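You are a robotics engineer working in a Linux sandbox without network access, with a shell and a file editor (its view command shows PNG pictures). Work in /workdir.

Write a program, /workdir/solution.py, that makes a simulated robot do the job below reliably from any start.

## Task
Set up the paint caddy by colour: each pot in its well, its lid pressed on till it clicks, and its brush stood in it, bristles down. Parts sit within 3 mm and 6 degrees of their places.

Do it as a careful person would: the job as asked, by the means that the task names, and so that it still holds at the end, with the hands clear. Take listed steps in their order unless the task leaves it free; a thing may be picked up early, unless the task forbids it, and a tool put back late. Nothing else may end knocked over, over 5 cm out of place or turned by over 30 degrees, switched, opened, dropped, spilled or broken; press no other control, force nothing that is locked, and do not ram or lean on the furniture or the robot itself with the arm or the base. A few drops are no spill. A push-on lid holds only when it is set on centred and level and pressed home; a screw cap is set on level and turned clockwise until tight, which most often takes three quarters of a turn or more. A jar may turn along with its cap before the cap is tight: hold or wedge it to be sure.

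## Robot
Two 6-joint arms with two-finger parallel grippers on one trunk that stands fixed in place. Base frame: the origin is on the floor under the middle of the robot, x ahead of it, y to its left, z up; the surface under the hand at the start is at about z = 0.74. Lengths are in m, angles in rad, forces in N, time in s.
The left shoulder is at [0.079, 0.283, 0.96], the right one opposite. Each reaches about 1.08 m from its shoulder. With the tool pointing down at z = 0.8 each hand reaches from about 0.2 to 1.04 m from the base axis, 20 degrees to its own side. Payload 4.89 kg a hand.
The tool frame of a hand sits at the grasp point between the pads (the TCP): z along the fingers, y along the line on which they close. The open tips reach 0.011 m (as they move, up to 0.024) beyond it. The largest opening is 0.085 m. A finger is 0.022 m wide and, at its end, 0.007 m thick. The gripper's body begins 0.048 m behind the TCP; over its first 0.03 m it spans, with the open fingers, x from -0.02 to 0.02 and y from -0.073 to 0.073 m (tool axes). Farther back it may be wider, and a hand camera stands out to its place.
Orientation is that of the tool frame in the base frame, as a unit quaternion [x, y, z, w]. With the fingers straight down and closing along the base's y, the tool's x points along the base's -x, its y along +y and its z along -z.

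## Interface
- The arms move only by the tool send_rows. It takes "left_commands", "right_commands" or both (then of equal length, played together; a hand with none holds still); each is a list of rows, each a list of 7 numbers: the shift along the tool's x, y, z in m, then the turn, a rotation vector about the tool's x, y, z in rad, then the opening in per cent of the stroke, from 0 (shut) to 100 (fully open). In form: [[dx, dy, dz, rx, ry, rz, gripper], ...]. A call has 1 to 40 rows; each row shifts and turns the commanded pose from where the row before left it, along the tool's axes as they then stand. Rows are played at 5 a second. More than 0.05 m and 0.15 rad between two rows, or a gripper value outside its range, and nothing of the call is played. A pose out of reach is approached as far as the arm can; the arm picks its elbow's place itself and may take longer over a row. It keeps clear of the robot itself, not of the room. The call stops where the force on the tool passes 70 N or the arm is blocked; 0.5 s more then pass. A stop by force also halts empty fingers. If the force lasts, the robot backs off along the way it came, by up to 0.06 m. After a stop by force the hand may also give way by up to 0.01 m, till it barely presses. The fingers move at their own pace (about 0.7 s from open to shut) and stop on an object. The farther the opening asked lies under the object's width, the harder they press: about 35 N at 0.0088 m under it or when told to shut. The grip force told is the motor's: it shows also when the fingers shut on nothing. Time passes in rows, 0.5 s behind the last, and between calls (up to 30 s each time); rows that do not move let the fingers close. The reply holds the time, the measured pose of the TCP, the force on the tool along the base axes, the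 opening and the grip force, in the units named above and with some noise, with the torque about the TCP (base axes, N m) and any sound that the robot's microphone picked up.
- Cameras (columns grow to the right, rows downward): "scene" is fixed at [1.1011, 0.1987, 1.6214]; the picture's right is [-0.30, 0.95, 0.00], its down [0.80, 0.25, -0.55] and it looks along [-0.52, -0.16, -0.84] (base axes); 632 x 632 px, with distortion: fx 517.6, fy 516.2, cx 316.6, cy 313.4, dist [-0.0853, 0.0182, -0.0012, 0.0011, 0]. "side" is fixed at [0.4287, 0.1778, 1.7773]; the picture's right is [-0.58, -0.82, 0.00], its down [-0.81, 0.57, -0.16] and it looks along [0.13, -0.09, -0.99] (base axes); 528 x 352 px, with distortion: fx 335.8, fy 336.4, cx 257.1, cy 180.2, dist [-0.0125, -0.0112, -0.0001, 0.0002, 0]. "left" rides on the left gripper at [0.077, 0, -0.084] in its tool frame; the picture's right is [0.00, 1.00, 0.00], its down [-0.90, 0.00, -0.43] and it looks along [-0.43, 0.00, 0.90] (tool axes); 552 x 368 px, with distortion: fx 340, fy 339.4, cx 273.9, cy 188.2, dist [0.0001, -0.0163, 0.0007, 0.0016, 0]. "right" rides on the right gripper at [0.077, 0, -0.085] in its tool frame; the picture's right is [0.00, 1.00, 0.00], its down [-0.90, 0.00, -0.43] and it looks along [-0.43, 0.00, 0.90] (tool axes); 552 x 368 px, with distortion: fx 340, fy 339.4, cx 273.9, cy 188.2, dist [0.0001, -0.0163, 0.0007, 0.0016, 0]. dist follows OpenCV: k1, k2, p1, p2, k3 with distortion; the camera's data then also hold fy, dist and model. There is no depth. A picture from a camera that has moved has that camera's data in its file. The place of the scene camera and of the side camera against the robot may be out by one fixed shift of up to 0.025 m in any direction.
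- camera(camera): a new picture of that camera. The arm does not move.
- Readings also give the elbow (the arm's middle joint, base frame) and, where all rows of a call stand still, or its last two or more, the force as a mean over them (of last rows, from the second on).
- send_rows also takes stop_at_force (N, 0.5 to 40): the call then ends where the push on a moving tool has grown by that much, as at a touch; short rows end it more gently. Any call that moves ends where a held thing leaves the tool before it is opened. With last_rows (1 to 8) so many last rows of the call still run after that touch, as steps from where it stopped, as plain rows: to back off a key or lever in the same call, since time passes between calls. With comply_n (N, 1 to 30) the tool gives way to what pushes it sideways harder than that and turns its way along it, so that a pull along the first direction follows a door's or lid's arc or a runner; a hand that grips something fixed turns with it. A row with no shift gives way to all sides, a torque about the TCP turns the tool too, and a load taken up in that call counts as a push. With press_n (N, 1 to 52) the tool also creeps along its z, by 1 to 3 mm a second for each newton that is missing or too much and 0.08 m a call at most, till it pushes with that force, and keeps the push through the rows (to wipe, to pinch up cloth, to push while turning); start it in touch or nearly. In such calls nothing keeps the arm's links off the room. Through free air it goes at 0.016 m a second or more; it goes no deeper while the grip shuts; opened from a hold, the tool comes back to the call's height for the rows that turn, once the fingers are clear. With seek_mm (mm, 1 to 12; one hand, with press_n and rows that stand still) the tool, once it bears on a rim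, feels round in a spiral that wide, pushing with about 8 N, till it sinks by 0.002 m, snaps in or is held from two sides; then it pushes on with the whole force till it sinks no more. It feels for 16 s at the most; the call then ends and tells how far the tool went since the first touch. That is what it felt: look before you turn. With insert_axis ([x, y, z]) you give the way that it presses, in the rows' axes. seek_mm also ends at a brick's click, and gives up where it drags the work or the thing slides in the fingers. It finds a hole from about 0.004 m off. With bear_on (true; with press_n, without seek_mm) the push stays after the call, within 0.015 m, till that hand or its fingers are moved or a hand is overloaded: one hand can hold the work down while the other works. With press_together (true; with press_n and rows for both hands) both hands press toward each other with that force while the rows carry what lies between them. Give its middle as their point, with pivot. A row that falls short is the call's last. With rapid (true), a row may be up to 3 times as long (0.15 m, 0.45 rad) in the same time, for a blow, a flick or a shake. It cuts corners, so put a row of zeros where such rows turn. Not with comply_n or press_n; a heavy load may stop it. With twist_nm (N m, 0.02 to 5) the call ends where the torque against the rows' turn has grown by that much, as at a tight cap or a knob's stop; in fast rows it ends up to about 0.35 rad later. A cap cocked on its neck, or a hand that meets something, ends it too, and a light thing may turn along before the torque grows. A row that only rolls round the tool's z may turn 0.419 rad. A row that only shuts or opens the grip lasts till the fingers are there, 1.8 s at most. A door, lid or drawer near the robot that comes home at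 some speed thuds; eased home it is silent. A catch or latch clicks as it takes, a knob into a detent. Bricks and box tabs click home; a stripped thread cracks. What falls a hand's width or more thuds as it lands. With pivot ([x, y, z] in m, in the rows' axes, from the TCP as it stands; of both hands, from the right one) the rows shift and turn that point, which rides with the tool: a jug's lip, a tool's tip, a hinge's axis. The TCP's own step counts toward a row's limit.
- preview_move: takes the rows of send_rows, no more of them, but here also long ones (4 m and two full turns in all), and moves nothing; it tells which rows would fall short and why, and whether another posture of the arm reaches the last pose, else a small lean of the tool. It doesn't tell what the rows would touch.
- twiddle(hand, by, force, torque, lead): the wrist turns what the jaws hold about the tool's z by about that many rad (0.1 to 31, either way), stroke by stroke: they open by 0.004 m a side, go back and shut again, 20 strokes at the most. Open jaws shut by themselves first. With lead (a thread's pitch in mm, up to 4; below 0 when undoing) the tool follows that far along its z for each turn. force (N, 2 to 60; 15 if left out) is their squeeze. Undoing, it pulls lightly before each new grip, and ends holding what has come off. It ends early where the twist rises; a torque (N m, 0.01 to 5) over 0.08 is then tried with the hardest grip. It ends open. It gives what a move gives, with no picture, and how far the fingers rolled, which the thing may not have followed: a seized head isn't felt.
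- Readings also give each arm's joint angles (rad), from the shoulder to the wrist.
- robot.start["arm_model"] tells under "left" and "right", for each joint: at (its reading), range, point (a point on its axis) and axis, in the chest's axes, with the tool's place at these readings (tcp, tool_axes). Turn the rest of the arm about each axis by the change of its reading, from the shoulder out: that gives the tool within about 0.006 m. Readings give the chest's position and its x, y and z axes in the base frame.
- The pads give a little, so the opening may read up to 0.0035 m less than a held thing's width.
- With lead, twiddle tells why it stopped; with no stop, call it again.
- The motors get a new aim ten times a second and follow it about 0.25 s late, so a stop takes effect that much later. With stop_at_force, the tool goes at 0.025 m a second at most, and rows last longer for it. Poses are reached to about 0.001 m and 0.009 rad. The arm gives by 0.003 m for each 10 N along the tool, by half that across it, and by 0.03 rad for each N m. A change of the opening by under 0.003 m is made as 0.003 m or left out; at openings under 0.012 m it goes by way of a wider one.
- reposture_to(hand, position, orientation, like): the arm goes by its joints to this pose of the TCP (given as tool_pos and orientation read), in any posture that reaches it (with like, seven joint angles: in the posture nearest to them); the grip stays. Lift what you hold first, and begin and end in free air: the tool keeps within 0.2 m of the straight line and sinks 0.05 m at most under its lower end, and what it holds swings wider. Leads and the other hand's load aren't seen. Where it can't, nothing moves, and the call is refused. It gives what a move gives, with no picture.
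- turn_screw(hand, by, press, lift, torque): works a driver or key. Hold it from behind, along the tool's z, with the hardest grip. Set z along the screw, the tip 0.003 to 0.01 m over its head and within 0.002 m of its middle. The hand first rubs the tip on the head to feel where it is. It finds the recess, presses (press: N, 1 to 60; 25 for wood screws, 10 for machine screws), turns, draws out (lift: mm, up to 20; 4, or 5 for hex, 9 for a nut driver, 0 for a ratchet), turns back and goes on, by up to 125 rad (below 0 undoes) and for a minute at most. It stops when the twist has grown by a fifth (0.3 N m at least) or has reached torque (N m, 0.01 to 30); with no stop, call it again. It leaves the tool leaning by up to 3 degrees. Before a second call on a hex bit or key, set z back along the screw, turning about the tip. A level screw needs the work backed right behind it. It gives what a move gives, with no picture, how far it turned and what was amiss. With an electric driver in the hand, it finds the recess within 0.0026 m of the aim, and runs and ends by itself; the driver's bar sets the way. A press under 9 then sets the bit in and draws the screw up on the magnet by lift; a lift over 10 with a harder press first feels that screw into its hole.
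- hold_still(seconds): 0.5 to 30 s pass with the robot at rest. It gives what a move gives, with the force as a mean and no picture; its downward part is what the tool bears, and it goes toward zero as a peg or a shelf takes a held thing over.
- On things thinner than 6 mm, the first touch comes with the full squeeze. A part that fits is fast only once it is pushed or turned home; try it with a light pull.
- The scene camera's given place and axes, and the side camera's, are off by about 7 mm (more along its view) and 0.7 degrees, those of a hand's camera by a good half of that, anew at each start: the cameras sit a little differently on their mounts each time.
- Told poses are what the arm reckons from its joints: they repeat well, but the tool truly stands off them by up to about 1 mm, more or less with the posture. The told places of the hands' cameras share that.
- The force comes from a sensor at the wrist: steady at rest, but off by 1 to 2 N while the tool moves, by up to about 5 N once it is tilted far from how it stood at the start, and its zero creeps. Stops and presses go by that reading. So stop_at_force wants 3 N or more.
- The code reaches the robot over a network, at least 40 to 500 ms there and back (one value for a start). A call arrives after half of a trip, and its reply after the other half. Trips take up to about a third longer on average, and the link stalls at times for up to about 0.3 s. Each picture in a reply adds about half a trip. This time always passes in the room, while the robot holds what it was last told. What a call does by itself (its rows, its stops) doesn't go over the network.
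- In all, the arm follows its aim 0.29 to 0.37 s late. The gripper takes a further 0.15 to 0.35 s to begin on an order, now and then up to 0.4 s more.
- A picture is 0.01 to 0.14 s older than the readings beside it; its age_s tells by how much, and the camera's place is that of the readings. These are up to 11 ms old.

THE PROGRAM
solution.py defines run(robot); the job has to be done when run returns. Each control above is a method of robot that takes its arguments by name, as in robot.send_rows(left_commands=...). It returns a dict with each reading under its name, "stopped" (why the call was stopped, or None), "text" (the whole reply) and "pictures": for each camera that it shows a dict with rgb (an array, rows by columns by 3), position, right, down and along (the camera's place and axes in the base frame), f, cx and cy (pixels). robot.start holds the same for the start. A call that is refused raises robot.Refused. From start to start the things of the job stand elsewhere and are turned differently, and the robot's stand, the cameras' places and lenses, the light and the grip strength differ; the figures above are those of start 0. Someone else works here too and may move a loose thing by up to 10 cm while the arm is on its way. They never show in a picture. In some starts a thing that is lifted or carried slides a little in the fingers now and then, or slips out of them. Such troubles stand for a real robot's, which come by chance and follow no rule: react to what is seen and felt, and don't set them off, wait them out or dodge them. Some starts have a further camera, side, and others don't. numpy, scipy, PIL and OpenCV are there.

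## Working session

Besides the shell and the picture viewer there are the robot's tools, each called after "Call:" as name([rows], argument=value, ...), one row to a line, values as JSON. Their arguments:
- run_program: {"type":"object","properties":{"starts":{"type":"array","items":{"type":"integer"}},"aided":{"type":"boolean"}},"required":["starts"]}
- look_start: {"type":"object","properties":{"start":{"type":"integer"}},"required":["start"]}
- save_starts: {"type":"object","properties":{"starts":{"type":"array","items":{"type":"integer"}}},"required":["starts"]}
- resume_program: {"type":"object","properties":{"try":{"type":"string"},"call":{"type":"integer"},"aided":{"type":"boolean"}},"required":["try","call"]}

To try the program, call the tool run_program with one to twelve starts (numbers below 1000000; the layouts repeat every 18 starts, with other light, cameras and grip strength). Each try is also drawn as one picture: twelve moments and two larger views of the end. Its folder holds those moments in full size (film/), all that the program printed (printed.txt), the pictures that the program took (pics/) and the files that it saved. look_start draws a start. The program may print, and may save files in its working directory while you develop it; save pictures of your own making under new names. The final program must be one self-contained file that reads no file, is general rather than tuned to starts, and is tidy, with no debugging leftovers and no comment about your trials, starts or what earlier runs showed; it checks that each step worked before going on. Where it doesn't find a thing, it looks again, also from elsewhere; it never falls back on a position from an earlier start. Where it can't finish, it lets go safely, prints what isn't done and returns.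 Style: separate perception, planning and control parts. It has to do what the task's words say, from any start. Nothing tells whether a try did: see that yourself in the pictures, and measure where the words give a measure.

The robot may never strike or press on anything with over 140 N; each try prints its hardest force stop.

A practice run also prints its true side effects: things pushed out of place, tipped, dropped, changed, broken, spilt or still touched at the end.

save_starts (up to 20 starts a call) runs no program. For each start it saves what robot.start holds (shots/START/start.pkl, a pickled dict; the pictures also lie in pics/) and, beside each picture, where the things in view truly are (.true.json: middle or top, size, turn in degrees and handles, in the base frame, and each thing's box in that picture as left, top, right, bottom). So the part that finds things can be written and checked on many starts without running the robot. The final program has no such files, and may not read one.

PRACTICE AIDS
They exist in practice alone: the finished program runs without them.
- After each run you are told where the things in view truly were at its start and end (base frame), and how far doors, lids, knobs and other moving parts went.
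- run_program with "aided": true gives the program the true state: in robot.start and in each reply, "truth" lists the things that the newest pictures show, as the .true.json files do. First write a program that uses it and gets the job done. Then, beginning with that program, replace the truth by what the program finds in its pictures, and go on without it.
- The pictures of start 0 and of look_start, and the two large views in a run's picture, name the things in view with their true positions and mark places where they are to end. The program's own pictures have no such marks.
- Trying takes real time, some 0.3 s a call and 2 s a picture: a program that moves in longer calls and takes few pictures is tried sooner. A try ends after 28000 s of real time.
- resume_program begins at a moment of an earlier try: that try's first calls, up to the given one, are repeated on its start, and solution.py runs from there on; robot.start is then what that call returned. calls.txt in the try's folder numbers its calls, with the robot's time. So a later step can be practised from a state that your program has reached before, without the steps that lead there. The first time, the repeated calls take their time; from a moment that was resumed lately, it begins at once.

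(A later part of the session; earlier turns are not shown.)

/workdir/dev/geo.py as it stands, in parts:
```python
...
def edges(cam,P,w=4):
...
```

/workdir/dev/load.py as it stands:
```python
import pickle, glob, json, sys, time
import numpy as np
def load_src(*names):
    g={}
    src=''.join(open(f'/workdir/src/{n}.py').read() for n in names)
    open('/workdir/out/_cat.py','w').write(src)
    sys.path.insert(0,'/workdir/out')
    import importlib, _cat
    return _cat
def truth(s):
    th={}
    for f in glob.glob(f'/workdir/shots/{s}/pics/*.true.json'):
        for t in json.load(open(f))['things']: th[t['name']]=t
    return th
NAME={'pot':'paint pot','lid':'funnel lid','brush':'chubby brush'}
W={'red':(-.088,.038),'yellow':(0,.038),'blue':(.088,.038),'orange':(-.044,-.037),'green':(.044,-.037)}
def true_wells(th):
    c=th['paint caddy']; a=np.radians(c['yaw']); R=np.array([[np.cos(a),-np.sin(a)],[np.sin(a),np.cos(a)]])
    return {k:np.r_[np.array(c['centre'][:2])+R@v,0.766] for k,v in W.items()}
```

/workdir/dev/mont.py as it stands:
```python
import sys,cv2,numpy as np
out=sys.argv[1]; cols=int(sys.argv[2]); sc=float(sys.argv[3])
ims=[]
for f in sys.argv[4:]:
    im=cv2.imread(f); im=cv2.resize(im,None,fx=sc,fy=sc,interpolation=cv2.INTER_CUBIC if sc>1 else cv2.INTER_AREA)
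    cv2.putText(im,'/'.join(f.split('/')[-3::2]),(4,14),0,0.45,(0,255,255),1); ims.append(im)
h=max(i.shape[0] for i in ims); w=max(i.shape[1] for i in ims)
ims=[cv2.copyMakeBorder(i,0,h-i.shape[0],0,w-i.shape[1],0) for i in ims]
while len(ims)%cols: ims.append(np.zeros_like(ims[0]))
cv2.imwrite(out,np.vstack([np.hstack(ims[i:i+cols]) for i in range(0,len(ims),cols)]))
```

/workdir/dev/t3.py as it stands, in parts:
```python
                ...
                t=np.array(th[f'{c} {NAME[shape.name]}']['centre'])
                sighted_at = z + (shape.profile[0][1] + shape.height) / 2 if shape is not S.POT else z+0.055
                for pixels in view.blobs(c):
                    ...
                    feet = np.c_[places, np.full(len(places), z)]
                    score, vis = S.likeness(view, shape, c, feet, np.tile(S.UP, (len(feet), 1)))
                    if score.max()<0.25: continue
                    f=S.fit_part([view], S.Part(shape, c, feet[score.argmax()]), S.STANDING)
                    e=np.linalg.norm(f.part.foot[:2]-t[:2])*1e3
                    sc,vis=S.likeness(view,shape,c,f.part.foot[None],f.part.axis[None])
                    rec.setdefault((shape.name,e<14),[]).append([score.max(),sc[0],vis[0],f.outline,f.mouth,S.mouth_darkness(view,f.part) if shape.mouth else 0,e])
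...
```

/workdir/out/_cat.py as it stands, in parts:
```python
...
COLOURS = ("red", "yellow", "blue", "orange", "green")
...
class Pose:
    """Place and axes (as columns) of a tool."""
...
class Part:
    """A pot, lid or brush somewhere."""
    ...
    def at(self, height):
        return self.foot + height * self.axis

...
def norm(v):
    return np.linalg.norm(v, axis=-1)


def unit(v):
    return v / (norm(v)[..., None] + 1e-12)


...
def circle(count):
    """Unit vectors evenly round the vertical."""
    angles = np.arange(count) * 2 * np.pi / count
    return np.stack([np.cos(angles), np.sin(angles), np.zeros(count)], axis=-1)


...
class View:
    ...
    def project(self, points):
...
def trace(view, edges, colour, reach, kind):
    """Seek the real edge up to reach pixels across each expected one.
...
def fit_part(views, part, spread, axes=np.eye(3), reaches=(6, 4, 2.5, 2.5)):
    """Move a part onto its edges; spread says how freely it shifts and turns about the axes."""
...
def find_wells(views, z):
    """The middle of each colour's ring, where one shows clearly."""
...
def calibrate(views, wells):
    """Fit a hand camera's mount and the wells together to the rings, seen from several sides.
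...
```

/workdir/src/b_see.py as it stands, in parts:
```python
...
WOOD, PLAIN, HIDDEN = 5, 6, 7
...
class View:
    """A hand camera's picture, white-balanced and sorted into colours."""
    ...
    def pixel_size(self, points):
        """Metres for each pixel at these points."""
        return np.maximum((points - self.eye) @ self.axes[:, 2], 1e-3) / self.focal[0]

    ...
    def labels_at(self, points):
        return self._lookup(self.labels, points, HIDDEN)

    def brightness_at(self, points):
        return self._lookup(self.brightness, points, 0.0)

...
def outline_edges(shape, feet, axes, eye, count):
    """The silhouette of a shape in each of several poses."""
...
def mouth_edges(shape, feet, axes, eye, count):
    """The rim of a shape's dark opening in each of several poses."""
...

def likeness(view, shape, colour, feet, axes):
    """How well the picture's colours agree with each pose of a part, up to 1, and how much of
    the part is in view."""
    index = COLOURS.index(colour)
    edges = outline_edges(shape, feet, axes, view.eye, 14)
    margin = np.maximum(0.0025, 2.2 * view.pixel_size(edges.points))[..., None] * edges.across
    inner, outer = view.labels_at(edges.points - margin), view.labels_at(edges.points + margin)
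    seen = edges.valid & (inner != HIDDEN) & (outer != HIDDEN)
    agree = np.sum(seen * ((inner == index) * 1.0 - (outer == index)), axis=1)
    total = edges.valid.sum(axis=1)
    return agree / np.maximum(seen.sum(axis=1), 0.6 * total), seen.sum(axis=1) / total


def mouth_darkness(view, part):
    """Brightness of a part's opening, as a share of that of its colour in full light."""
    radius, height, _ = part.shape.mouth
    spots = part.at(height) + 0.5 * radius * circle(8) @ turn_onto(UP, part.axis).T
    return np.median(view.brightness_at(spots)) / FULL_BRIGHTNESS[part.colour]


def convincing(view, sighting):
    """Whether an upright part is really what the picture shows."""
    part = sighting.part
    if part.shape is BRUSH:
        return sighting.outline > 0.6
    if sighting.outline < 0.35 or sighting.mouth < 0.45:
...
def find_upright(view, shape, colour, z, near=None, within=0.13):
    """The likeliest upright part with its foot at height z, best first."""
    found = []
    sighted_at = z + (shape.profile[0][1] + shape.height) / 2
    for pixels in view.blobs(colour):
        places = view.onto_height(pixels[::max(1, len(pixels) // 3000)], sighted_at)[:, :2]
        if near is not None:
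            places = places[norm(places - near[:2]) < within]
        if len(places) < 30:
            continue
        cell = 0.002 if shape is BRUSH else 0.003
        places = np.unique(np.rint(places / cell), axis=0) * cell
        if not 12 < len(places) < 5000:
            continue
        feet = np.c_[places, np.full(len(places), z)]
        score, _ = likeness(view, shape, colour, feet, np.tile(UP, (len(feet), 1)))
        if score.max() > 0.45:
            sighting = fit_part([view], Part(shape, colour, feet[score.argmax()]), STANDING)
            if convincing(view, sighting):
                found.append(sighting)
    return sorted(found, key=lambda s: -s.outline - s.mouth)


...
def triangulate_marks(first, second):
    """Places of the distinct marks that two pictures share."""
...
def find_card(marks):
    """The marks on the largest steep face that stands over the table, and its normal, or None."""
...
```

```bash
cd /workdir; ls runs/004_start0/pics/*.png runs/005_start0/pics/*.png runs/007_start0/pics/*.png | grep -v 000_; python - <<'EOF'
import pickle
for r in ('004','005','007'):
    log=pickle.load(open(f'runs/{r}_start0/log.pkl','rb'))
    print(r,[(t,e.get('width')) for t,e in log if t.startswith('cam')])
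EOF
python dev/mont.py out/m.png 4 0.8 $(ls runs/004_start0/pics/*right.png | grep -v 000_)
```

```text
runs/004_start0/pics/002_right.png
runs/004_start0/pics/006_right.png
runs/004_start0/pics/008_right.png
runs/004_start0/pics/011_right.png
runs/004_start0/pics/014_right.png
runs/004_start0/pics/017_right.png
runs/004_start0/pics/021_right.png
runs/004_start0/pics/023_right.png
runs/004_start0/pics/025_right.png
runs/004_start0/pics/029_right.png
runs/004_start0/pics/031_right.png
runs/004_start0/pics/047_right.png
runs/004_start0/pics/051_right.png
runs/004_start0/pics/053_right.png
runs/004_start0/pics/055_right.png
runs/004_start0/pics/058_right.png
runs/004_start0/pics/060_right.png
runs/004_start0/pics/063_right.png
runs/004_start0/pics/066_right.png
runs/004_start0/pics/069_right.png
runs/005_start0/pics/036_right.png
runs/005_start0/pics/079_right.png
runs/005_start0/pics/113_right.png
runs/005_start0/pics/137_right.png
runs/005_start0/pics/141_right.png
runs/007_start0/pics/007_left.png
runs/007_start0/pics/009_left.png
runs/007_start0/pics/012_left.png
runs/007_start0/pics/014_left.png
runs/007_start0/pics/016_left.png
runs/007_start0/pics/019_left.png
runs/007_start0/pics/021_left.png
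004 [('cam right blue paint pot', 0.0684), ('cam right blue paint pot', 0.05), ('cam right blue paint pot', 0.05), ('cam right blue paint pot', 0.05), ('cam right blue paint pot', 0.05), ('cam right blue paint pot', 0.0676), ('cam right yellow funnel lid', 0.0749), ('cam right yellow funnel lid', 0.0564), ('cam right yellow funnel lid', 0.0564), ('cam right yellow funnel lid blue paint pot', 0.0564), ('cam right yellow funnel lid blue paint pot', 0.0564), ('cam right yellow funnel lid blue paint pot', 0.0568), ('cam right yellow funnel lid blue paint pot', 0.0756), ('cam right blue chubby brush', 0.0344), ('cam right blue chubby brush', 0.0344), ('cam right blue chubby brush', 0.0167), ('cam right blue chubby brush', 0.0167), ('cam right blue chubby brush', 0.0167), ('cam right blue chubby brush', 0.0167), ('cam right blue chubby brush yellow funnel lid blue paint pot', 0.0344)]
005 [('cam right ', 0.0564), ('cam right ', 0.0564), ('cam right ', 0.0564), ('cam right ', 0.056), ('cam right ', 0.0752)]
007 [('cam left g100', 0.0851), ('cam left g87', 0.0851), ('cam left g67', 0.0851), ('cam left g38', 0.0851), ('cam left g20', 0.0851), ('cam left side', 0.0851), ('cam left side', 0.0851)]
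```

View /workdir/out/m.png

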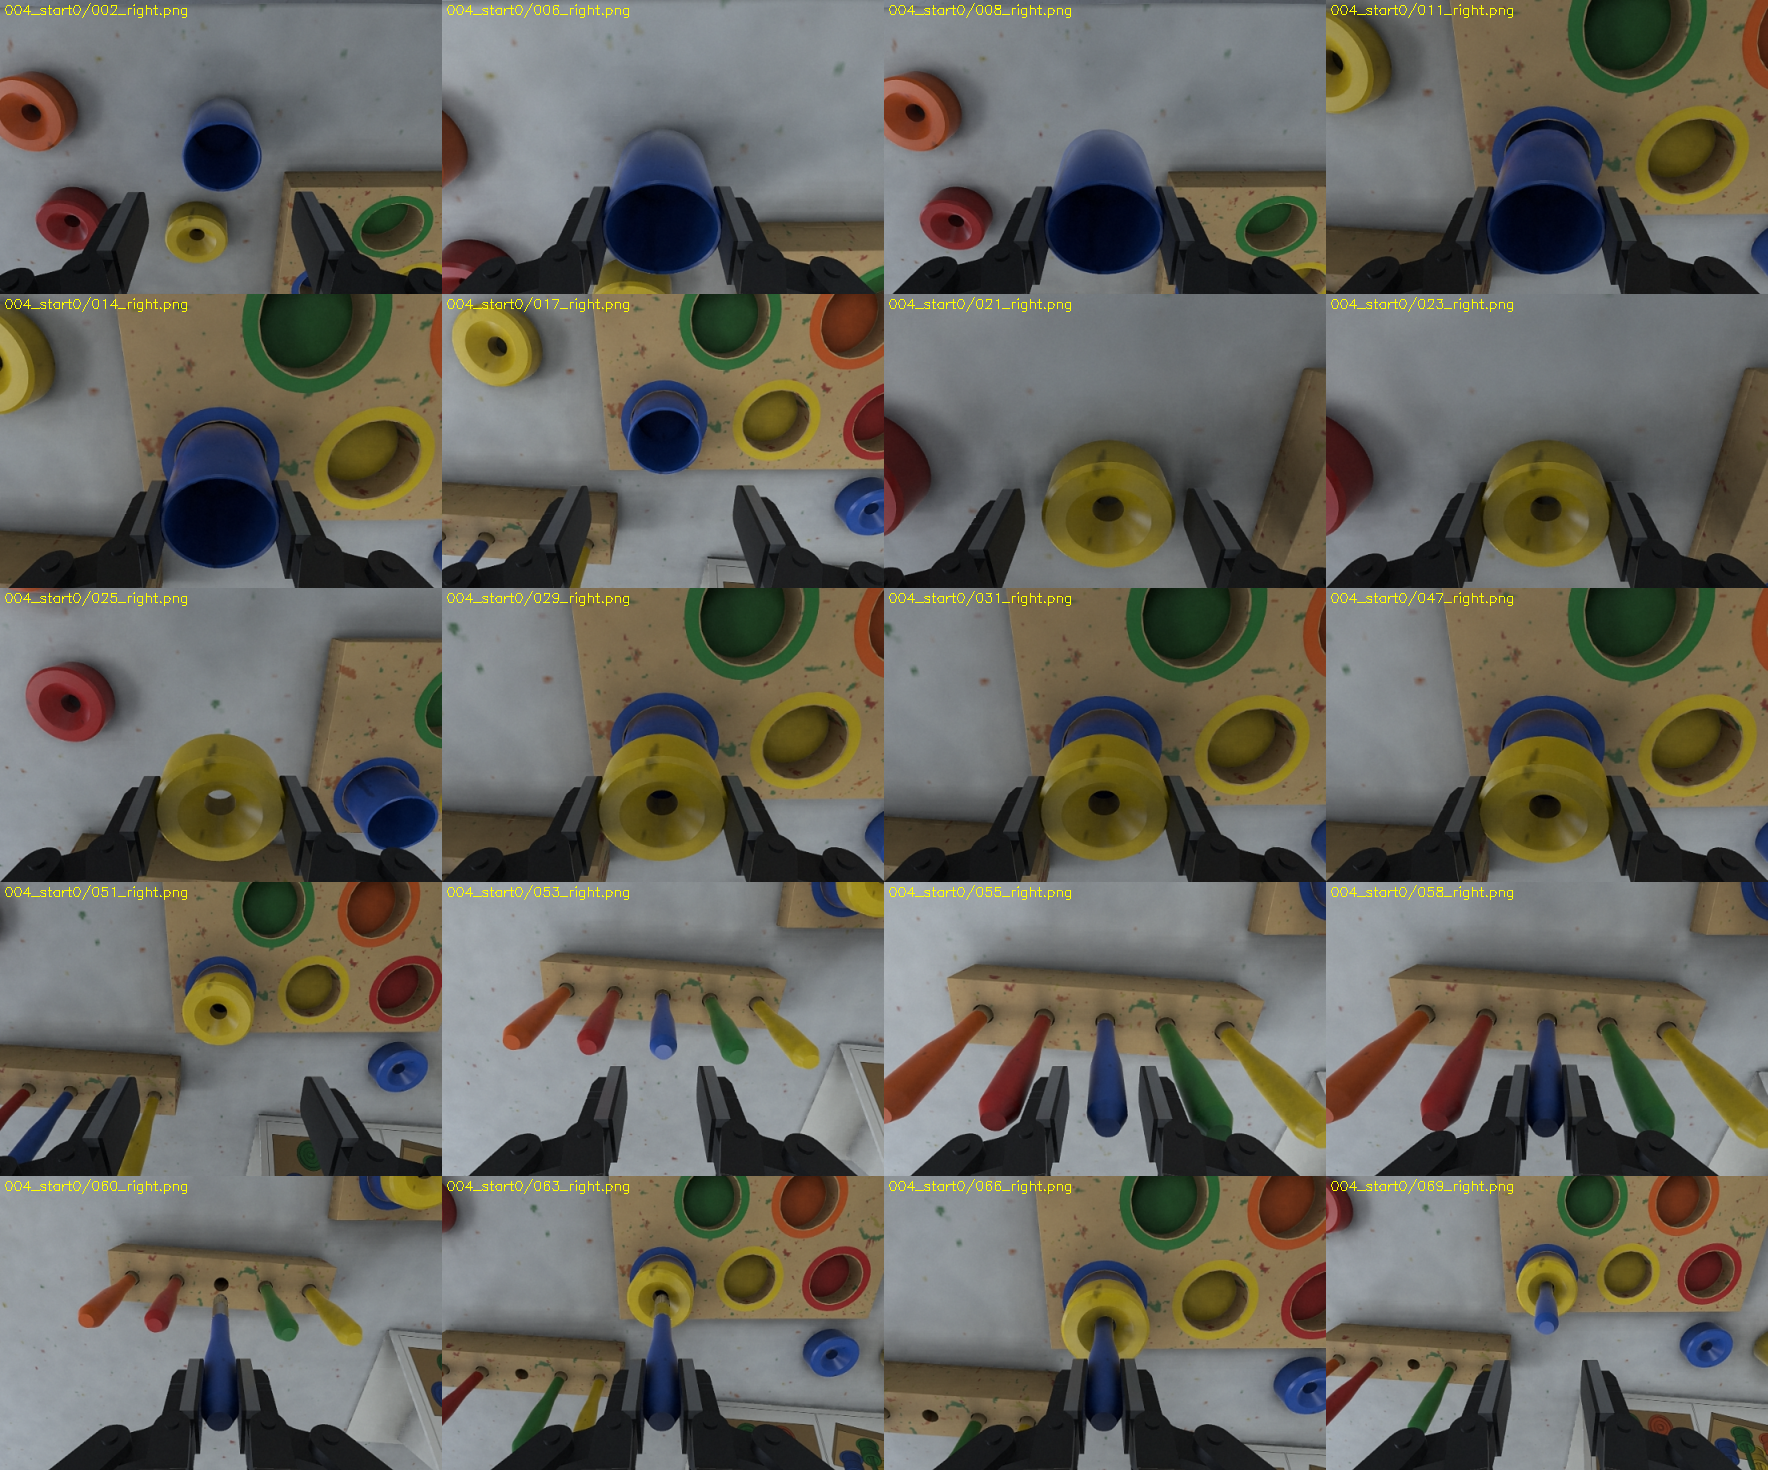

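```bash
cd /workdir; python - <<'EOF'
s=open('src/b_see.py').read()
old=s[s.index('def likeness('):s.index('def mouth_darkness(')]
new='''def likeness(view, shape, colour, feet, axes):
    """How well the picture agrees with each of several poses of a part, up to 1."""
    index = COLOURS.index(colour)

    def agreement(edges, agrees):
        margin = np.maximum(0.0025, 2.2 * view.pixel_size(edges.points))[..., None] * edges.across
        inner, outer = edges.points - margin, edges.points + margin
        seen = edges.valid & (view.labels_at(inner) != HIDDEN) & (view.labels_at(outer) != HIDDEN)
        return (np.sum(seen * agrees(inner, outer), axis=1)
                / np.maximum(seen.sum(axis=1), 0.6 * edges.valid.sum(axis=1) + 1))

    def colour_ends(inner, outer):
        return (view.labels_at(inner) == index) * 1.0 - (view.labels_at(outer) == index)

    def darker_inside(inner, outer):
        return view.brightness_at(outer) > 1.25 * view.brightness_at(inner)

    score = agreement(outline_edges(shape, feet, axes, view.eye, 14), colour_ends)
    if shape.mouth:
        score = 0.65 * score + 0.35 * agreement(mouth_edges(shape, feet, axes, view.eye, 12),
                                                darker_inside)
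    return score


'''
s=s.replace(old,new)
s=s.replace("score, _ = likeness(","score = likeness(")
s=s.replace("sighted_at = z + (shape.profile[0][1] + shape.height) / 2","sighted_at = z + (shape.mouth[1] if shape.mouth else shape.grip_height)")
open('src/b_see.py','w').write(s)
t=open('dev/t3.py').read()
t=t.replace("score, vis = S.likeness","score = S.likeness").replace("sc,vis=S.likeness","sc=vis=S.likeness").replace("<0.25: continue","<0.4: continue").replace("sighted_at = z + (shape.profile[0][1] + shape.height) / 2 if shape is not S.POT else z+0.055","sighted_at = z + (shape.mouth[1] if shape.mouth else shape.grip_height)").replace("e<14","e<20")
open('dev/t3.py','w').write(t)
EOF
cd dev; python t3.py
cat > t4.py <<'EOF'
from load import *
S=load_src('a_model','b_see')
np.set_printoptions(precision=3,suppress=True,linewidth=200)
for s in (0,2,3,8,10,12,14,15):
    log=pickle.load(open(f'/workdir/runs/009_start{s}/log.pkl','rb'))
    th=truth(s); white={}; views={'left':[],'right':[]}
    for tag,r in log:
        if not tag.startswith('cam'): continue
        h=tag.split()[1]
        v=S.View(r['pictures'][h],S.Pose(*r['pose']),r['width'],np.zeros(6),white.get(h)); white[h]=v.white; views[h].append(v)
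    t0=time.time()
    marks=np.vstack([S.triangulate_marks(views[h][a],views[h][b]) for h in views for a,b in((1,2),(0,1))]+[S.triangulate_marks(views['left'][2],views['right'][2])])
    c=S.find_card(marks)
    if c is None: print(s,'no card',len(marks)); continue
    face,n=c; m=face.mean(0); side=S.unit(np.cross(S.UP,n)); u=(face-m)@side
    d=sorted((round(float((np.array(t['centre'])-m)@n),3),round(float((np.array(t['centre'])-m)@side),2),k) for k,t in th.items())
    print(s,len(marks),len(face),'n',n,'mid',m,'u',u.min().round(2),u.max().round(2),'z',face[:,2].min().round(2),face[:,2].max().round(2),d[:2],round(time.time()-t0,2))
EOF
python t4.py
```

```text
('brush', np.False_) 272
[[  0.4    0.41   0.44   0.5    0.55   0.64   0.84]
 [ -0.14   0.18   0.32   0.36   0.45   0.55   0.83]
 [ -0.14   0.18   0.32   0.36   0.45   0.55   0.83]
 [  0.     0.17   0.25   0.32   0.4    0.5    0.73]
 [  0.     0.     0.     0.     0.     0.     0.  ]
 [  0.     0.     0.     0.     0.     0.     0.  ]
 [ 41.79 150.4  282.44 379.08 548.75 648.49 715.49]]
('brush', np.True_) 92
[[ 0.42  0.5   0.73  0.89  1.    1.    1.  ]
 [ 0.36  0.44  0.68  0.78  1.    1.    1.  ]
 [ 0.36  0.44  0.68  0.78  1.    1.    1.  ]
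 [ 0.25  0.46  0.73  0.84  0.91  1.    1.03]
 [ 0.    0.    0.    0.    0.    0.    0.  ]
 [ 0.    0.    0.    0.    0.    0.    0.  ]
 [ 0.17  0.7   2.11  4.22  6.68 13.48 18.83]]
('lid', np.False_) 297
[[  0.4    0.41   0.42   0.47   0.59   0.71   0.86]
 [  0.09   0.23   0.33   0.4    0.48   0.61   0.79]
 [  0.09   0.23   0.33   0.4    0.48   0.61   0.79]
 [  0.     0.07   0.24   0.37   0.53   0.67   1.03]
 [  0.     0.     0.23   0.35   0.5    0.65   0.88]
 [  0.     0.15   0.24   0.39   0.54   0.64   1.02]
 [100.56 163.57 258.59 387.56 516.5  648.98 853.06]]
('lid', np.True_) 117
[[ 0.42  0.7   0.9   1.    1.    1.    1.  ]
 [ 0.58  0.82  1.    1.    1.    1.    1.  ]
 [ 0.58  0.82  1.    1.    1.    1.    1.  ]
 [ 0.71  0.78  0.92  0.97  1.    1.    1.03]
 [ 0.33  0.75  0.98  1.    1.    1.    1.03]
 [ 0.    0.17  0.23  0.27  0.31  0.37  0.44]
 [ 0.49  1.67  3.06  4.14  5.94 11.82 15.04]]
('pot', np.False_) 229
[[  0.4    0.41   0.44   0.47   0.51   0.59   0.63]
 [  0.01   0.11   0.33   0.41   0.48   0.57   0.65]
 [  0.01   0.11   0.33   0.41   0.48   0.57   0.65]
 [  0.03   0.08   0.33   0.43   0.61   0.76   1.  ]
 [  0.02   0.19   0.31   0.38   0.46   1.     1.27]
 [  0.     0.38   0.48   0.62   0.82   0.96   1.06]
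 [ 94.06 140.6  234.34 343.17 498.36 594.35 653.08]]
('pot', np.True_) 102
[[ 0.51  0.66  0.71  0.77  0.87  1.    1.  ]
 [ 0.46  0.67  0.71  0.77  0.87  1.    1.  ]
 [ 0.46  0.67  0.71  0.77  0.87  1.    1.  ]
 [ 0.13  0.25  0.35  0.4   0.49  0.62  0.9 ]
 [ 0.6   0.77  0.94  1.    1.    1.    1.11]
 [ 0.    0.19  0.23  0.28  0.33  0.38  0.43]
 [ 0.36  1.14  2.72  3.76  5.48  7.66 13.04]]
0 504 190 n [-0.857  0.108  0.504] mid [0.911 0.188 0.85 ] u -0.15 0.22 z 0.76 0.97 [(0.073, 0.54, 'orange chubby brush'), (0.074, 0.5, 'red chubby brush')] 0.4
2 328 45 n [-0.1    0.759 -0.644] mid [0.736 0.038 0.785] u -0.33 0.12 z 0.76 0.94 [(-0.37, -0.15, 'orange chubby brush'), (-0.337, -0.15, 'red chubby brush')] 0.39
3 403 67 n [-0.848  0.119  0.517] mid [0.969 0.144 0.838] u -0.13 0.54 z 0.77 0.92 [(-0.026, 0.54, 'orange chubby brush'), (-0.009, 0.5, 'red chubby brush')] 0.42
8 439 146 n [-0.863 -0.053  0.503] mid [0.916 0.263 0.848] u -0.18 0.21 z 0.76 0.96 [(0.089, -0.17, 'yellow paint pot'), (0.089, -0.08, 'blue funnel lid')] 0.42
10 332 51 n [-0.85  -0.058  0.524] mid [1.074 0.174 0.819] u -0.13 0.21 z 0.76 0.86 [(0.089, -0.01, 'blue funnel lid'), (0.09, -0.17, 'yellow paint pot')] 0.38
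12 348 56 n [-0.87  -0.013  0.492] mid [1.058 0.098 0.827] u -0.16 0.26 z 0.76 0.87 [(0.067, -0.14, 'blue funnel lid'), (0.092, 0.42, 'orange chubby brush')] 0.37
14 247 28 n [-0.839  0.024  0.543] mid [1.126 0.162 0.803] u -0.1 0.16 z 0.77 0.83 [(0.091, -0.12, 'blue funnel lid'), (0.135, 0.49, 'orange chubby brush')] 0.35
15 377 116 n [-0.859  0.06   0.508] mid [ 0.962 -0.027  0.842] u -0.22 0.27 z 0.76 0.93 [(-0.001, 0.26, 'yellow chubby brush'), (0.013, 0.3, 'green chubby brush')] 0.4
```

```bash
cd /workdir; python - <<'EOF'
import pickle, numpy as np
np.set_printoptions(precision=4,suppress=True,linewidth=200)
for s in (0,7):
    d=pickle.load(open(f'shots/{s}/start.pkl','rb'))
    print([k for k in d if k not in('text',)])
    for h in ('left','right')[:2-(s>0)]:
        m=d['arm_model'][h]
        for k,v in m.items(): print(h,k,np.array(v).round(4).tolist())
    print(d['chest position'],d['chest axes'])
print({k:v for k,v in d['pictures']['left'].items() if k!='rgb'})
import glob
for s in range(18):
    d=pickle.load(open(f'shots/{s}/start.pkl','rb')); print(s,d['left_tool_pos'],d['right_tool_pos'],d['chest position'], d['left_orientation'],d['right_orientation'])
EOF
```

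```text
['stopped', 'time', 'left_tool_pos', 'left_orientation', 'left_ft_force', 'left_wrist_torque', 'left_width', 'left_grasp_force', 'left_joint angles', 'left_elbow', 'right_tool_pos', 'right_orientation', 'right_ft_force', 'right_wrist_torque', 'right_width', 'right_grasp_force', 'right_joint angles', 'right_elbow', 'chest position', 'chest axes', 'pictures', 'arm_model']
left at [-0.1403, 0.3314, 0.0, 1.3935, 1.7246, 1.5706, -0.141]
left range [[-2.9671, 2.9671], [-1.6581, 1.9548], [0.0, 0.0], [0.0349, 2.8623], [-1.1519, 4.7648], [-2.9671, 2.9671], [-3.0543, 3.0543]]
left point [[0.06, 0.42, 0.0], [0.0793, 0.2834, 0.0], [0.0793, 0.2834, 0.0], [0.1979, 0.4324, 0.4019], [0.5815, 0.4866, 0.3417], [0.5992, 0.3608, 0.3417], [0.6982, 0.3748, 0.2417]]
left axis [[0.0, 0.0, -1.0], [-0.1398, 0.9902, 0.0], [0.0, 0.0, 0.0], [-0.1398, 0.9902, 0.0], [0.1398, -0.9902, 0.0], [0.9902, 0.1398, -0.0004], [0.0003, 0.0002, 1.0]]Traceback (most recent call last):
  File "<stdin>", line 8, in <module>
numpy._core._exceptions._UFuncOutputCastingError: Cannot cast ufunc 'multiply' output from dtype('float64') to dtype('bool') with casting rule 'same_kind'
```

```bash
cd /workdir; python - <<'EOF'
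import pickle, numpy as np
for s in (0,):
    d=pickle.load(open(f'shots/{s}/start.pkl','rb'))
    for h in ('left','right'):
        m=d['arm_model'][h]
        for k,v in m.items():
            if h=='right' or k not in('at','range','point','axis'): print(h,k,v)
print({k:v for k,v in d['pictures']['left'].items() if k!='rgb'})
for s in range(0,18):
    d=pickle.load(open(f'shots/{s}/start.pkl','rb')); print(s,d['left_tool_pos'],d['right_tool_pos'],d['chest position'], d['left_orientation'],d['right_orientation'])
EOF
```

```text
left slides [False, False, False, False, False, False, False]
left tcp [0.6982, 0.3748, 0.0996]
left tool_axes [[-1.0, 0.0007, 0.0003], [0.0007, 1.0, -0.0002], [-0.0003, -0.0002, -1.0]]
right at [0.3173, 0.15917, 0.0, 1.51564, 1.67639, 1.57132, 0.31748]
right range [[-2.96706, 2.96706], [-1.65806, 1.95477], [0.0, 0.0], [0.03491, 2.86234], [-1.15192, 4.76475], [-2.96706, 2.96706], [-3.05433, 3.05433]]
right point [[0.06, -0.42, 0.0], [0.0169, -0.2889, 0.0], [0.0169, -0.2889, 0.0], [0.1218, -0.3923, 0.4196], [0.4922, -0.2707, 0.3789], [0.4526, -0.15, 0.3789], [0.5478, -0.1188, 0.279]]
right axis [[0.0, 0.0, 1.0], [-0.312, 0.9501, 0.0], [0.0, 0.0, 0.0], [-0.312, 0.9501, 0.0], [0.312, -0.9501, 0.0], [-0.9501, -0.312, -0.0015], [0.0015, 0.0, -1.0]]
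right slides [False, False, False, False, False, False, False]
right tcp [0.548, -0.1188, 0.137]
right tool_axes [[-1.0, 0.0002, -0.0015], [0.0002, 1.0, 0.0], [0.0015, 0.0, -1.0]]
{'position': array([0.622 , 0.3754, 1.1441]), 'right': array([-1.e-04,  1.e+00,  3.e-04]), 'down': array([ 0.902 , -0.    ,  0.4317]), 'along': array([ 4.317e-01,  2.000e-04, -9.020e-01]), 'f': 340.0, 'cx': 273.9, 'cy': 188.2, 'fy': 339.4, 'dist': array([ 0.0001, -0.0163,  0.0007,  0.0016,  0.    ]), 'model': 'radial', 'age_s': 0.017}
0 [0.6981, 0.3744, 1.0596] [0.5478, -0.1189, 1.097] [-0.0001, 0.0002, 0.96] [0.0, 1.0, 0.0, 0.0] [0.0, 1.0, 0.0, 0.001]
1 [0.5962, 0.3937, 1.0962] [0.5904, -0.1494, 1.0393] [-0.0, 0.0001, 0.96] [0.0, 1.0, 0.0, 0.0] [0.0, 1.0, 0.001, 0.0]
2 [0.5108, 0.2312, 1.0725] [0.6099, -0.1665, 1.0851] [-0.0001, 0.0, 0.9598] [0.0, 1.0, 0.0, 0.0] [0.0, 1.0, 0.0, 0.0]
3 [0.6638, 0.2111, 1.0561] [0.6156, -0.195, 1.0158] [0.0001, -0.0001, 0.96] [0.0, 1.0, 0.0, 0.0] [0.0, 1.0, 0.0, 0.0]
4 [0.633, 0.4519, 1.0495] [0.5484, -0.1169, 0.9928] [-0.0, 0.0001, 0.96] [0.001, 1.0, -0.001, 0.0] [0.0, 1.0, 0.0, 0.0]
5 [0.6328, 0.2748, 1.0246] [0.5785, -0.2797, 1.0837] [-0.0001, 0.0001, 0.96] [-0.001, 1.0, 0.0, 0.0] [0.001, 1.0, 0.0, 0.0]
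6 [0.6496, 0.417, 1.0926] [0.4251, -0.5599, 1.082] [0.0001, -0.0, 0.96] [0.0, 1.0, 0.0, 0.0] [0.0, 1.0, 0.0, 0.0]
7 [0.5249, 0.291, 1.0297] [0.6837, -0.1947, 1.018] [-0.0002, 0.0, 0.9601] [0.0, 1.0, 0.0, -0.001] [0.0, 1.0, 0.0, 0.0]
8 [0.6787, 0.4387, 1.0697] [0.6372, -0.1263, 1.0172] [-0.0, 0.0003, 0.9601] [0.0, 1.0, 0.0, 0.0] [0.0, 1.0, 0.0, 0.0]
9 [0.6255, 0.3205, 1.0888] [0.5404, -0.1509, 1.0734] [-0.0001, -0.0, 0.96] [0.0, 1.0, 0.0, -0.001] [0.001, 1.0, 0.001, 0.002]
10 [0.6907, 0.3252, 1.0456] [0.5699, -0.2298, 1.0047] [-0.0, 0.0, 0.9598] [0.0, 1.0, 0.0, 0.0] [0.0, 1.0, 0.0, 0.0]
11 [0.694, 0.3923, 1.0476] [0.6323, -0.146, 1.0316] [0.0, 0.0, 0.9599] [0.001, 1.0, 0.0, 0.0] [-0.002, 1.0, 0.0, -0.001]
12 [0.5148, 0.336, 1.0095] [0.4281, -0.5578, 1.0964] [-0.0001, -0.0001, 0.9603] [0.0, 1.0, 0.0, 0.0] [0.0, 1.0, -0.001, 0.002]
13 [0.6659, 0.3669, 1.029] [0.5963, -0.2106, 1.022] [-0.0, 0.0002, 0.96] [0.0, 1.0, 0.0, 0.0] [0.001, 1.0, 0.003, 0.002]
14 [0.6628, 0.4406, 1.0393] [0.4252, -0.546, 1.1151] [-0.0, 0.0001, 0.9599] [0.0, 1.0, 0.0, 0.0] [0.0, 1.0, -0.001, 0.0]
15 [0.6533, 0.2934, 1.0974] [0.521, -0.2055, 1.0194] [-0.0002, -0.0001, 0.9601] [0.0, 1.0, 0.0, 0.0] [0.0, 1.0, 0.0, 0.0]
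16 [0.5512, 0.3484, 1.044] [0.5456, -0.1278, 0.9941] [-0.0001, -0.0001, 0.9599] [0.001, 1.0, 0.0, 0.0] [0.0, 1.0, 0.0, 0.0]
17 [0.6713, 0.2493, 1.0674] [0.5963, -0.2811, 1.0395] [-0.0001, -0.0, 0.96] [0.0, 1.0, 0.0, 0.0] [0.0, 1.0, 0.001, 0.001]
```

```bash
cd /workdir/dev; cat > t5.py <<'EOF'
from load import *
from dataclasses import replace
S=load_src('a_model','b_see')
np.set_printoptions(precision=2,suppress=True,linewidth=200)
log=pickle.load(open('/workdir/runs/003_start0/log.pkl','rb'))
th=truth(0); tw=true_wells(th)
views=[];white=None
for tag,r in log:
    if tag.startswith('cam right caddy'):
        v=S.View(r['pictures']['right'],S.Pose(*r['pose']),r.get('width',0.085),np.zeros(6),white); white=v.white; views.append(v)
print(len(views))
wells=S.find_wells(views,.766)
for sub in (range(len(views)),range(0,len(views),2),range(1,len(views),2)):
    t0=time.time()
    m,w,c=S.calibrate([views[i] for i in sub],wells)
    print(m*1e3,c,[(w[k]-tw[k])*1e3 for k in w][:2],round(time.time()-t0,2))
mount,wells,_=S.calibrate(views,wells)
print(np.load('../out/corr0.npy')*1e3)
for run in ('004','005'):
  log=pickle.load(open(f'/workdir/runs/{run}_start0/log.pkl','rb'))
  for tag,r in log:
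    if tag.startswith('cam right'):
        v=S.View(r['pictures']['right'],S.Pose(*r['pose']),r['width'],mount,white)
        for t in r.get('truth') or []:
            n=t['name'].split()
            if t['name'] not in ('blue paint pot','yellow funnel lid','blue chubby brush'): continue
            shape={'pot':S.POT,'lid':S.LID,'brush':S.BRUSH}[n[-1]]
            foot=np.array(t['centre'])-[0,0,shape.height/2]
            if abs(r['width']-2*shape.radius)<.002 and np.linalg.norm(foot[:2]-v.tool.position[:2])<.01:
                f=S.fit_part([v],S.Part(shape,n[0],foot),(.01,.001,.01,.005,.2,1e-6),v.tool.axes)
                loc=(f.part.at(shape.grip_height)-v.tool.position)@v.tool.axes
                print(run,t['name'],'err',(f.part.middle-t['centre'])*1e3,'in tool',loc*1e3,'axis',np.degrees(f.part.axis[:2]),'true tilt',t['tilt'],round(f.outline,2),round(f.mouth,2))
EOF
python t5.py
```

```text
11
[ 0.04 -0.9  -3.82 -3.84 -1.44  1.3 ] [0.96 0.95 0.96 0.97 0.97 0.95 0.95 0.93 0.94 0.95 0.97] [array([ 0.44, -1.41,  0.67]), array([ 0.74, -1.72,  0.67])] 0.15
[ 0.39 -0.84 -4.34 -4.06 -3.07  3.16] [0.97 0.93 0.98 0.95 0.96 0.99] [array([ 0.5 , -1.5 ,  1.31]), array([ 0.6 , -1.82,  1.31])] 0.08
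[-0.13 -1.01 -3.89 -4.25 -0.78  1.35] [0.95 0.97 0.95 0.95 0.95] [array([ 0.53, -1.35,  0.47]), array([ 0.87, -1.66,  0.47])] 0.07
[ 0.06 -1.06 -2.52 -3.77 -1.57  1.68  0.   -0.    0.  ]
004 blue paint pot err [ 0.87 -1.67  0.34] in tool [-0.58 -1.1  11.26] axis [-0.32 -0.11] true tilt 0 0.26 1.0
004 blue paint pot err [ 0.91 -1.65  1.48] in tool [-0.2  -0.98 10.72] axis [-0.33 -0.09] true tilt 0 0.26 0.98
004 blue paint pot err [ 1.39 -1.64  1.27] in tool [-0.18 -0.78 11.13] axis [-0.35 -0.16] true tilt 0 0.42 1.0
004 blue paint pot err [ 1.17 -1.17  1.16] in tool [-0.4  -1.22 11.15] axis [-0.25 -0.19] true tilt 0 0.38 0.98
004 yellow funnel lid err [ 1.65 -1.04  0.34] in tool [-1.18 -0.94 11.16] axis [-1.88 -0.04] true tilt 0 0.71 0.56
004 yellow funnel lid err [ 0.72 -1.45  1.8 ] in tool [-0.88 -1.15  9.5 ] axis [1.77 0.09] true tilt 0 0.82 0.65
004 yellow funnel lid err [ 0.96 -1.53  0.32] in tool [-1.42 -0.92 10.68] axis [-1.19  0.04] true tilt 0 0.88 0.73
004 yellow funnel lid err [ 0.9  -2.07  0.86] in tool [-1.   -1.09 10.54] axis [-0.06  0.01] true tilt 1 0.82 0.75
004 yellow funnel lid err [ 0.8  -0.99  1.97] in tool [-0.17 -1.08  6.72] axis [ 3.25 -0.39] true tilt 7 0.57 0.75
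004 blue chubby brush err [-0.72 -1.15  5.8 ] in tool [ 3.96 -0.79  6.07] axis [-3.23 -0.37] true tilt 1 0.51 0.0
004 blue chubby brush err [-1.17 -1.49  6.54] in tool [ 4.74 -0.85  5.05] axis [-3.28 -0.18] true tilt 0 0.94 0.0
004 blue chubby brush err [ 0.83 -1.56  4.03] in tool [ 2.47 -0.37  7.94] axis [-2.78  0.19] true tilt 0 0.61 0.0
004 blue chubby brush err [-0.74 -1.14  0.43] in tool [ 2.53 -0.44 11.39] axis [-1.42  0.08] true tilt 0 0.17 0.0
005 yellow funnel lid err [ 1.54 -1.68  0.79] in tool [-1.69 -1.07 10.11] axis [4.26 0.18] true tilt 5 0.76 0.73
005 yellow funnel lid err [ 1.04 -1.88  1.71] in tool [-1.73 -0.87 10.11] axis [8.37 0.28] true tilt 9 0.8 0.77
005 yellow funnel lid err [ 1.19 -2.03  0.58] in tool [-1.98 -1.02 10.85] axis [8.77 0.34] true tilt 10 0.8 0.75
005 yellow funnel lid err [ 1.6  -1.46  0.58] in tool [-0.47 -1.22  6.43] axis [-0.99 -0.02] true tilt 0 0.81 0.71
```

```bash
cd /workdir/dev; cat > draw.py <<'EOF'
import numpy as np, cv2
def overlay(S,v,parts,sc=4,pad=14,gain=None):
    pts=[]
    for p,col in parts:
        for fn in [S.outline_edges]+[S.mouth_edges]*bool(p.shape.mouth):
            e=fn(p.shape,p.foot[None],p.axis[None],v.eye,64); pts+=[(q,col) for q in v.project(e.points[e.valid])]
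    a=np.array([q for q,_ in pts]); lo=np.maximum(a.min(0)-pad,0).astype(int); hi=np.minimum(a.max(0)+pad,[552,368]).astype(int)
    c=v.rgb[lo[1]:hi[1],lo[0]:hi[0]]
    im=(np.sqrt((c/ (gain or np.percentile(c,99))).clip(0,1))*255).astype(np.uint8)
    im=np.ascontiguousarray(cv2.resize(im,None,fx=sc,fy=sc,interpolation=cv2.INTER_CUBIC)[...,::-1])
    for q,col in pts: cv2.circle(im,tuple(np.rint(((q-lo+.5)*sc-.5)*8).astype(int)),10,col,-1,cv2.LINE_AA,3)
    return im
def mosaic(ims,cols,fn='/workdir/out/m.png'):
    h=max(i.shape[0] for i in ims); w=max(i.shape[1] for i in ims)
    ims=[cv2.copyMakeBorder(i,0,h-i.shape[0],0,w-i.shape[1],0) for i in ims]
    while len(ims)%cols: ims.append(np.zeros_like(ims[0]))
    cv2.imwrite(fn,np.vstack([np.hstack(ims[i:i+cols]) for i in range(0,len(ims),cols)]))
EOF
cat > t6.py <<'EOF'
from load import *
from draw import *
S=load_src('a_model','b_see')
log=pickle.load(open('/workdir/runs/004_start0/log.pkl','rb'))
cams=[r for t,r in log if t.startswith('cam')]
mount=np.array([ 0.04,-0.9,-3.82,-3.84,-1.44,1.3 ])*1e-3
white=S.View(cams[0]['pictures']['right'],S.Pose(*cams[0]['pose']),.07,mount).white
ims=[]
for i,shape,c,name in((8,S.LID,'yellow','yellow funnel lid'),(9,S.LID,'yellow','yellow funnel lid'),(16,S.BRUSH,'blue','blue chubby brush')):
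    r=cams[i]; v=S.View(r['pictures']['right'],S.Pose(*r['pose']),r['width'],mount,white)
    t=[t for t in r['truth'] if t['name']==name][0]
    foot=np.array(t['centre'])-[0,0,shape.height/2]
    f=S.fit_part([v],S.Part(shape,c,foot),(.003,.003,.003,1e-6,1e-6,1e-6),v.tool.axes)
    print((f.part.foot-foot)*1e3,f.outline,f.mouth)
    ims.append(overlay(S,v,[(f.part,(0,0,255))],sc=3.6))
mosaic(ims,3)
EOF
python t6.py
```

```text
[ 0.99458042 -1.4914809   1.24665984] 0.8444444444444444 0.6666666666666666
[ 0.8501635  -1.61012644  0.67826661] 0.8653846153846154 0.7291666666666666
[ 3.59203221 -1.59768232 -1.56102354] 0.8378378378378378 0.0
```

View /workdir/out/m.png

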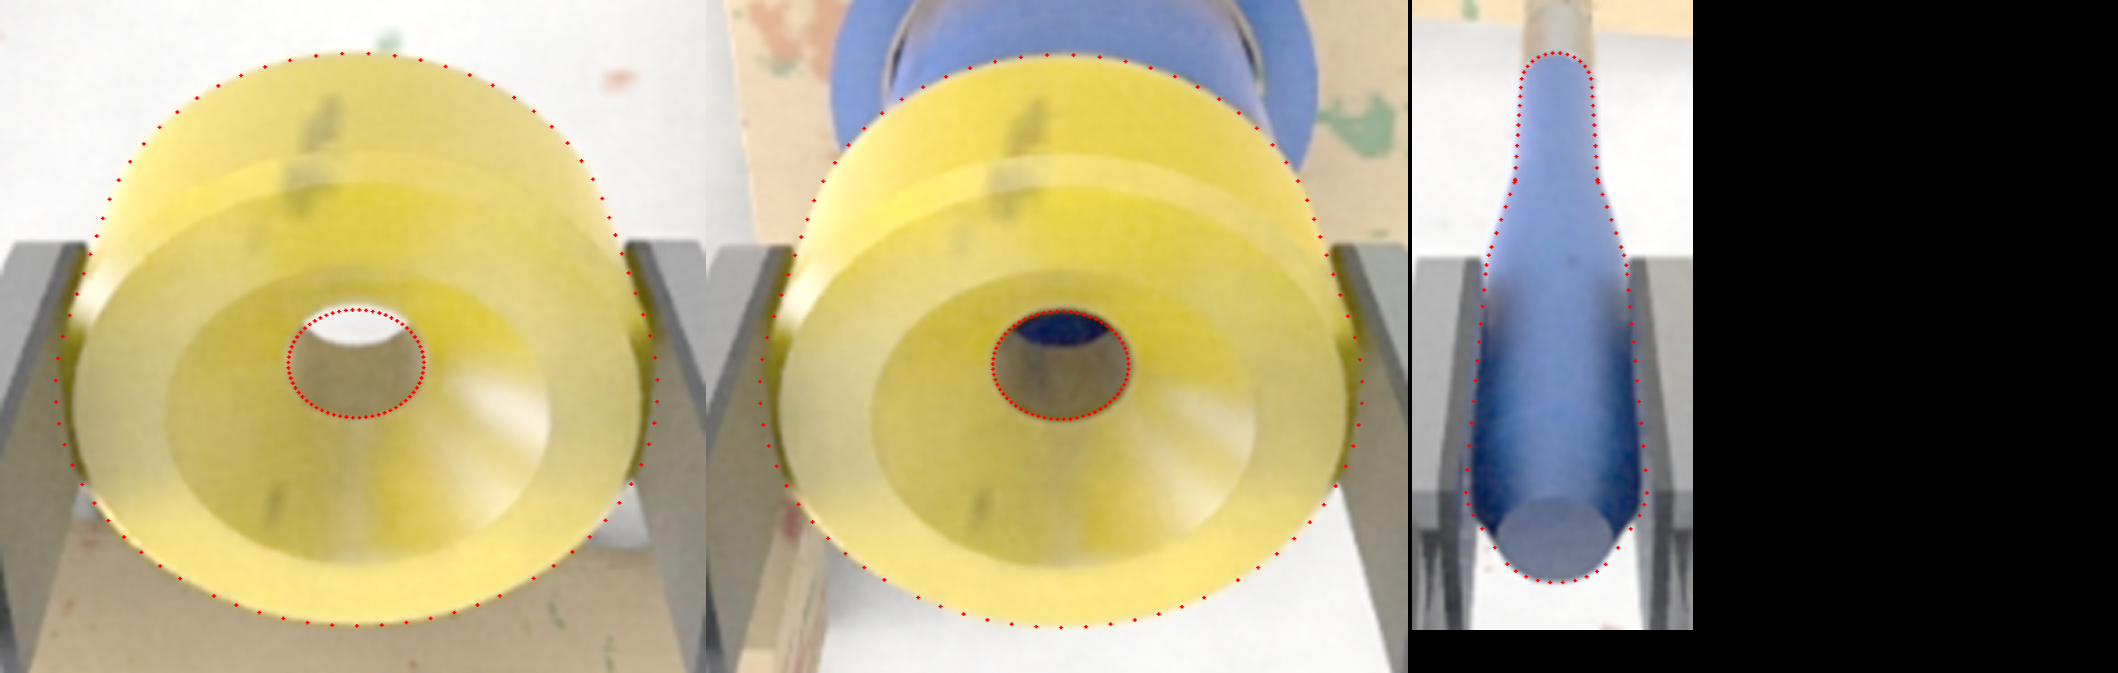

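```bash
cd /workdir/dev; cat > t7.py <<'EOF'
from load import *
S=load_src('a_model','b_see')
np.set_printoptions(precision=2,suppress=True,linewidth=200)
mount=np.array([ 0.04,-0.9,-3.82,-3.84,-1.44,1.3 ])*1e-3
log=pickle.load(open('/workdir/runs/003_start0/log.pkl','rb'))
white=None; V={}
for tag,r in log:
    if tag.startswith('cam right'):
        v=S.View(r['pictures']['right'],S.Pose(*r['pose']),r.get('width',0.085),mount,white); white=v.white; V.setdefault(tag.split()[2],[]).append(v)
print({k:len(v) for k,v in V.items()})
th=truth(0)
for shape,key,cols in ((S.BRUSH,'brush',S.COLOURS),(S.LID,'potlid',('red','yellow','orange')),(S.POT,'potlid',('blue',))):
    bins={}
    for c in cols:
        t=th[f'{c} {NAME[shape.name]}']; foot=np.array(t['centre'])-[0,0,shape.height/2]
        f=S.fit_part(V[key],S.Part(shape,c,foot),S.ANY_POSE)
        print(c,shape.name,(f.part.middle-t['centre'])*1e3,np.degrees(f.part.axis[:2]),round(f.outline,2),round(f.mouth,2))
        for v in V[key]:
            for kind,fn in (('outline',S.outline_edges),('mouth',S.mouth_edges))[:1+bool(shape.mouth)]:
                p,a,d,n=S.trace(v,fn(shape,f.part.foot[None],f.part.axis[None],v.eye,48),c,2.5,kind)
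                h=(p-f.part.foot)@f.part.axis; ax=a@f.part.axis
                for hh,dd,aa in zip(h,d,ax): bins.setdefault((kind,int(round(hh*1e3/6)*6) if shape is S.BRUSH else int(round(hh*1e3)),abs(aa)>.3),[]).append(dd*1e3)
    print([(k[0][0],k[1],'end' if k[2] else 'side',round(float(np.median(v)),2),len(v)) for k,v in sorted(bins.items()) if len(v)>12])
EOF
python t7.py
```

```text
{'caddy': 11, 'potlid': 5, 'brush': 4, 'fingers': 6}
red brush [ 3.28 -2.27 -0.72] [-2.16  0.58] 0.49 0.0
yellow brush [ 1.47 -1.28  0.19] [-0.86 -0.5 ] 0.88 0.0
blue brush [ 3.99 -1.58 -1.44] [-2.53  0.08] 0.5 0.0
orange brush [ 2.04 -3.06 -0.02] [-0.65  0.47] 0.89 0.0
green brush [ 1.27 -1.21 -0.3 ] [-0.86 -0.26] 0.67 0.0
[('o', 42, 'side', 0.16, 57), ('o', 42, 'end', -1.11, 50), ('o', 48, 'side', 0.04, 41), ('o', 54, 'side', 0.07, 20), ('o', 60, 'side', 0.04, 22), ('o', 66, 'side', 0.02, 47), ('o', 72, 'side', 0.07, 28), ('o', 78, 'side', 0.23, 61), ('o', 84, 'side', 0.07, 23), ('o', 90, 'side', -0.08, 46), ('o', 96, 'side', -0.21, 44), ('o', 102, 'side', -0.27, 51), ('o', 108, 'side', -0.29, 68), ('o', 114, 'side', -0.28, 40), ('o', 120, 'side', -0.34, 39), ('o', 126, 'side', -0.35, 40), ('o', 132, 'side', -0.19, 80), ('o', 138, 'side', -0.15, 150), ('o', 138, 'end', -0.29, 79), ('o', 144, 'end', 0.23, 62)]
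red lid [ 1.51 -2.37  0.65] [-0.17  0.93] 0.84 0.98
yellow lid [ 1.52 -1.4   0.68] [-1.35  0.31] 0.82 1.0
orange lid [ 1.07 -2.14  0.55] [0.33 2.12] 0.98 1.0
[('m', 13, 'side', 0.18, 220), ('m', 13, 'end', 0.22, 352), ('o', 0, 'side', -0.03, 89), ('o', 0, 'end', -0.04, 137), ('o', 3, 'side', -0.54, 15), ('o', 7, 'side', -0.31, 13), ('o', 13, 'side', -0.24, 13), ('o', 18, 'side', -0.09, 17), ('o', 20, 'side', -0.07, 104), ('o', 20, 'end', -0.2, 167), ('o', 22, 'end', -0.22, 33)]
blue pot [ 0.6  -1.73  1.04] [ 0.08 -0.36] 0.65 0.86
[('m', 55, 'side', -0.01, 138), ('m', 55, 'end', -0.02, 64), ('o', 55, 'side', 0.02, 80), ('o', 55, 'end', 0.01, 58)]
```

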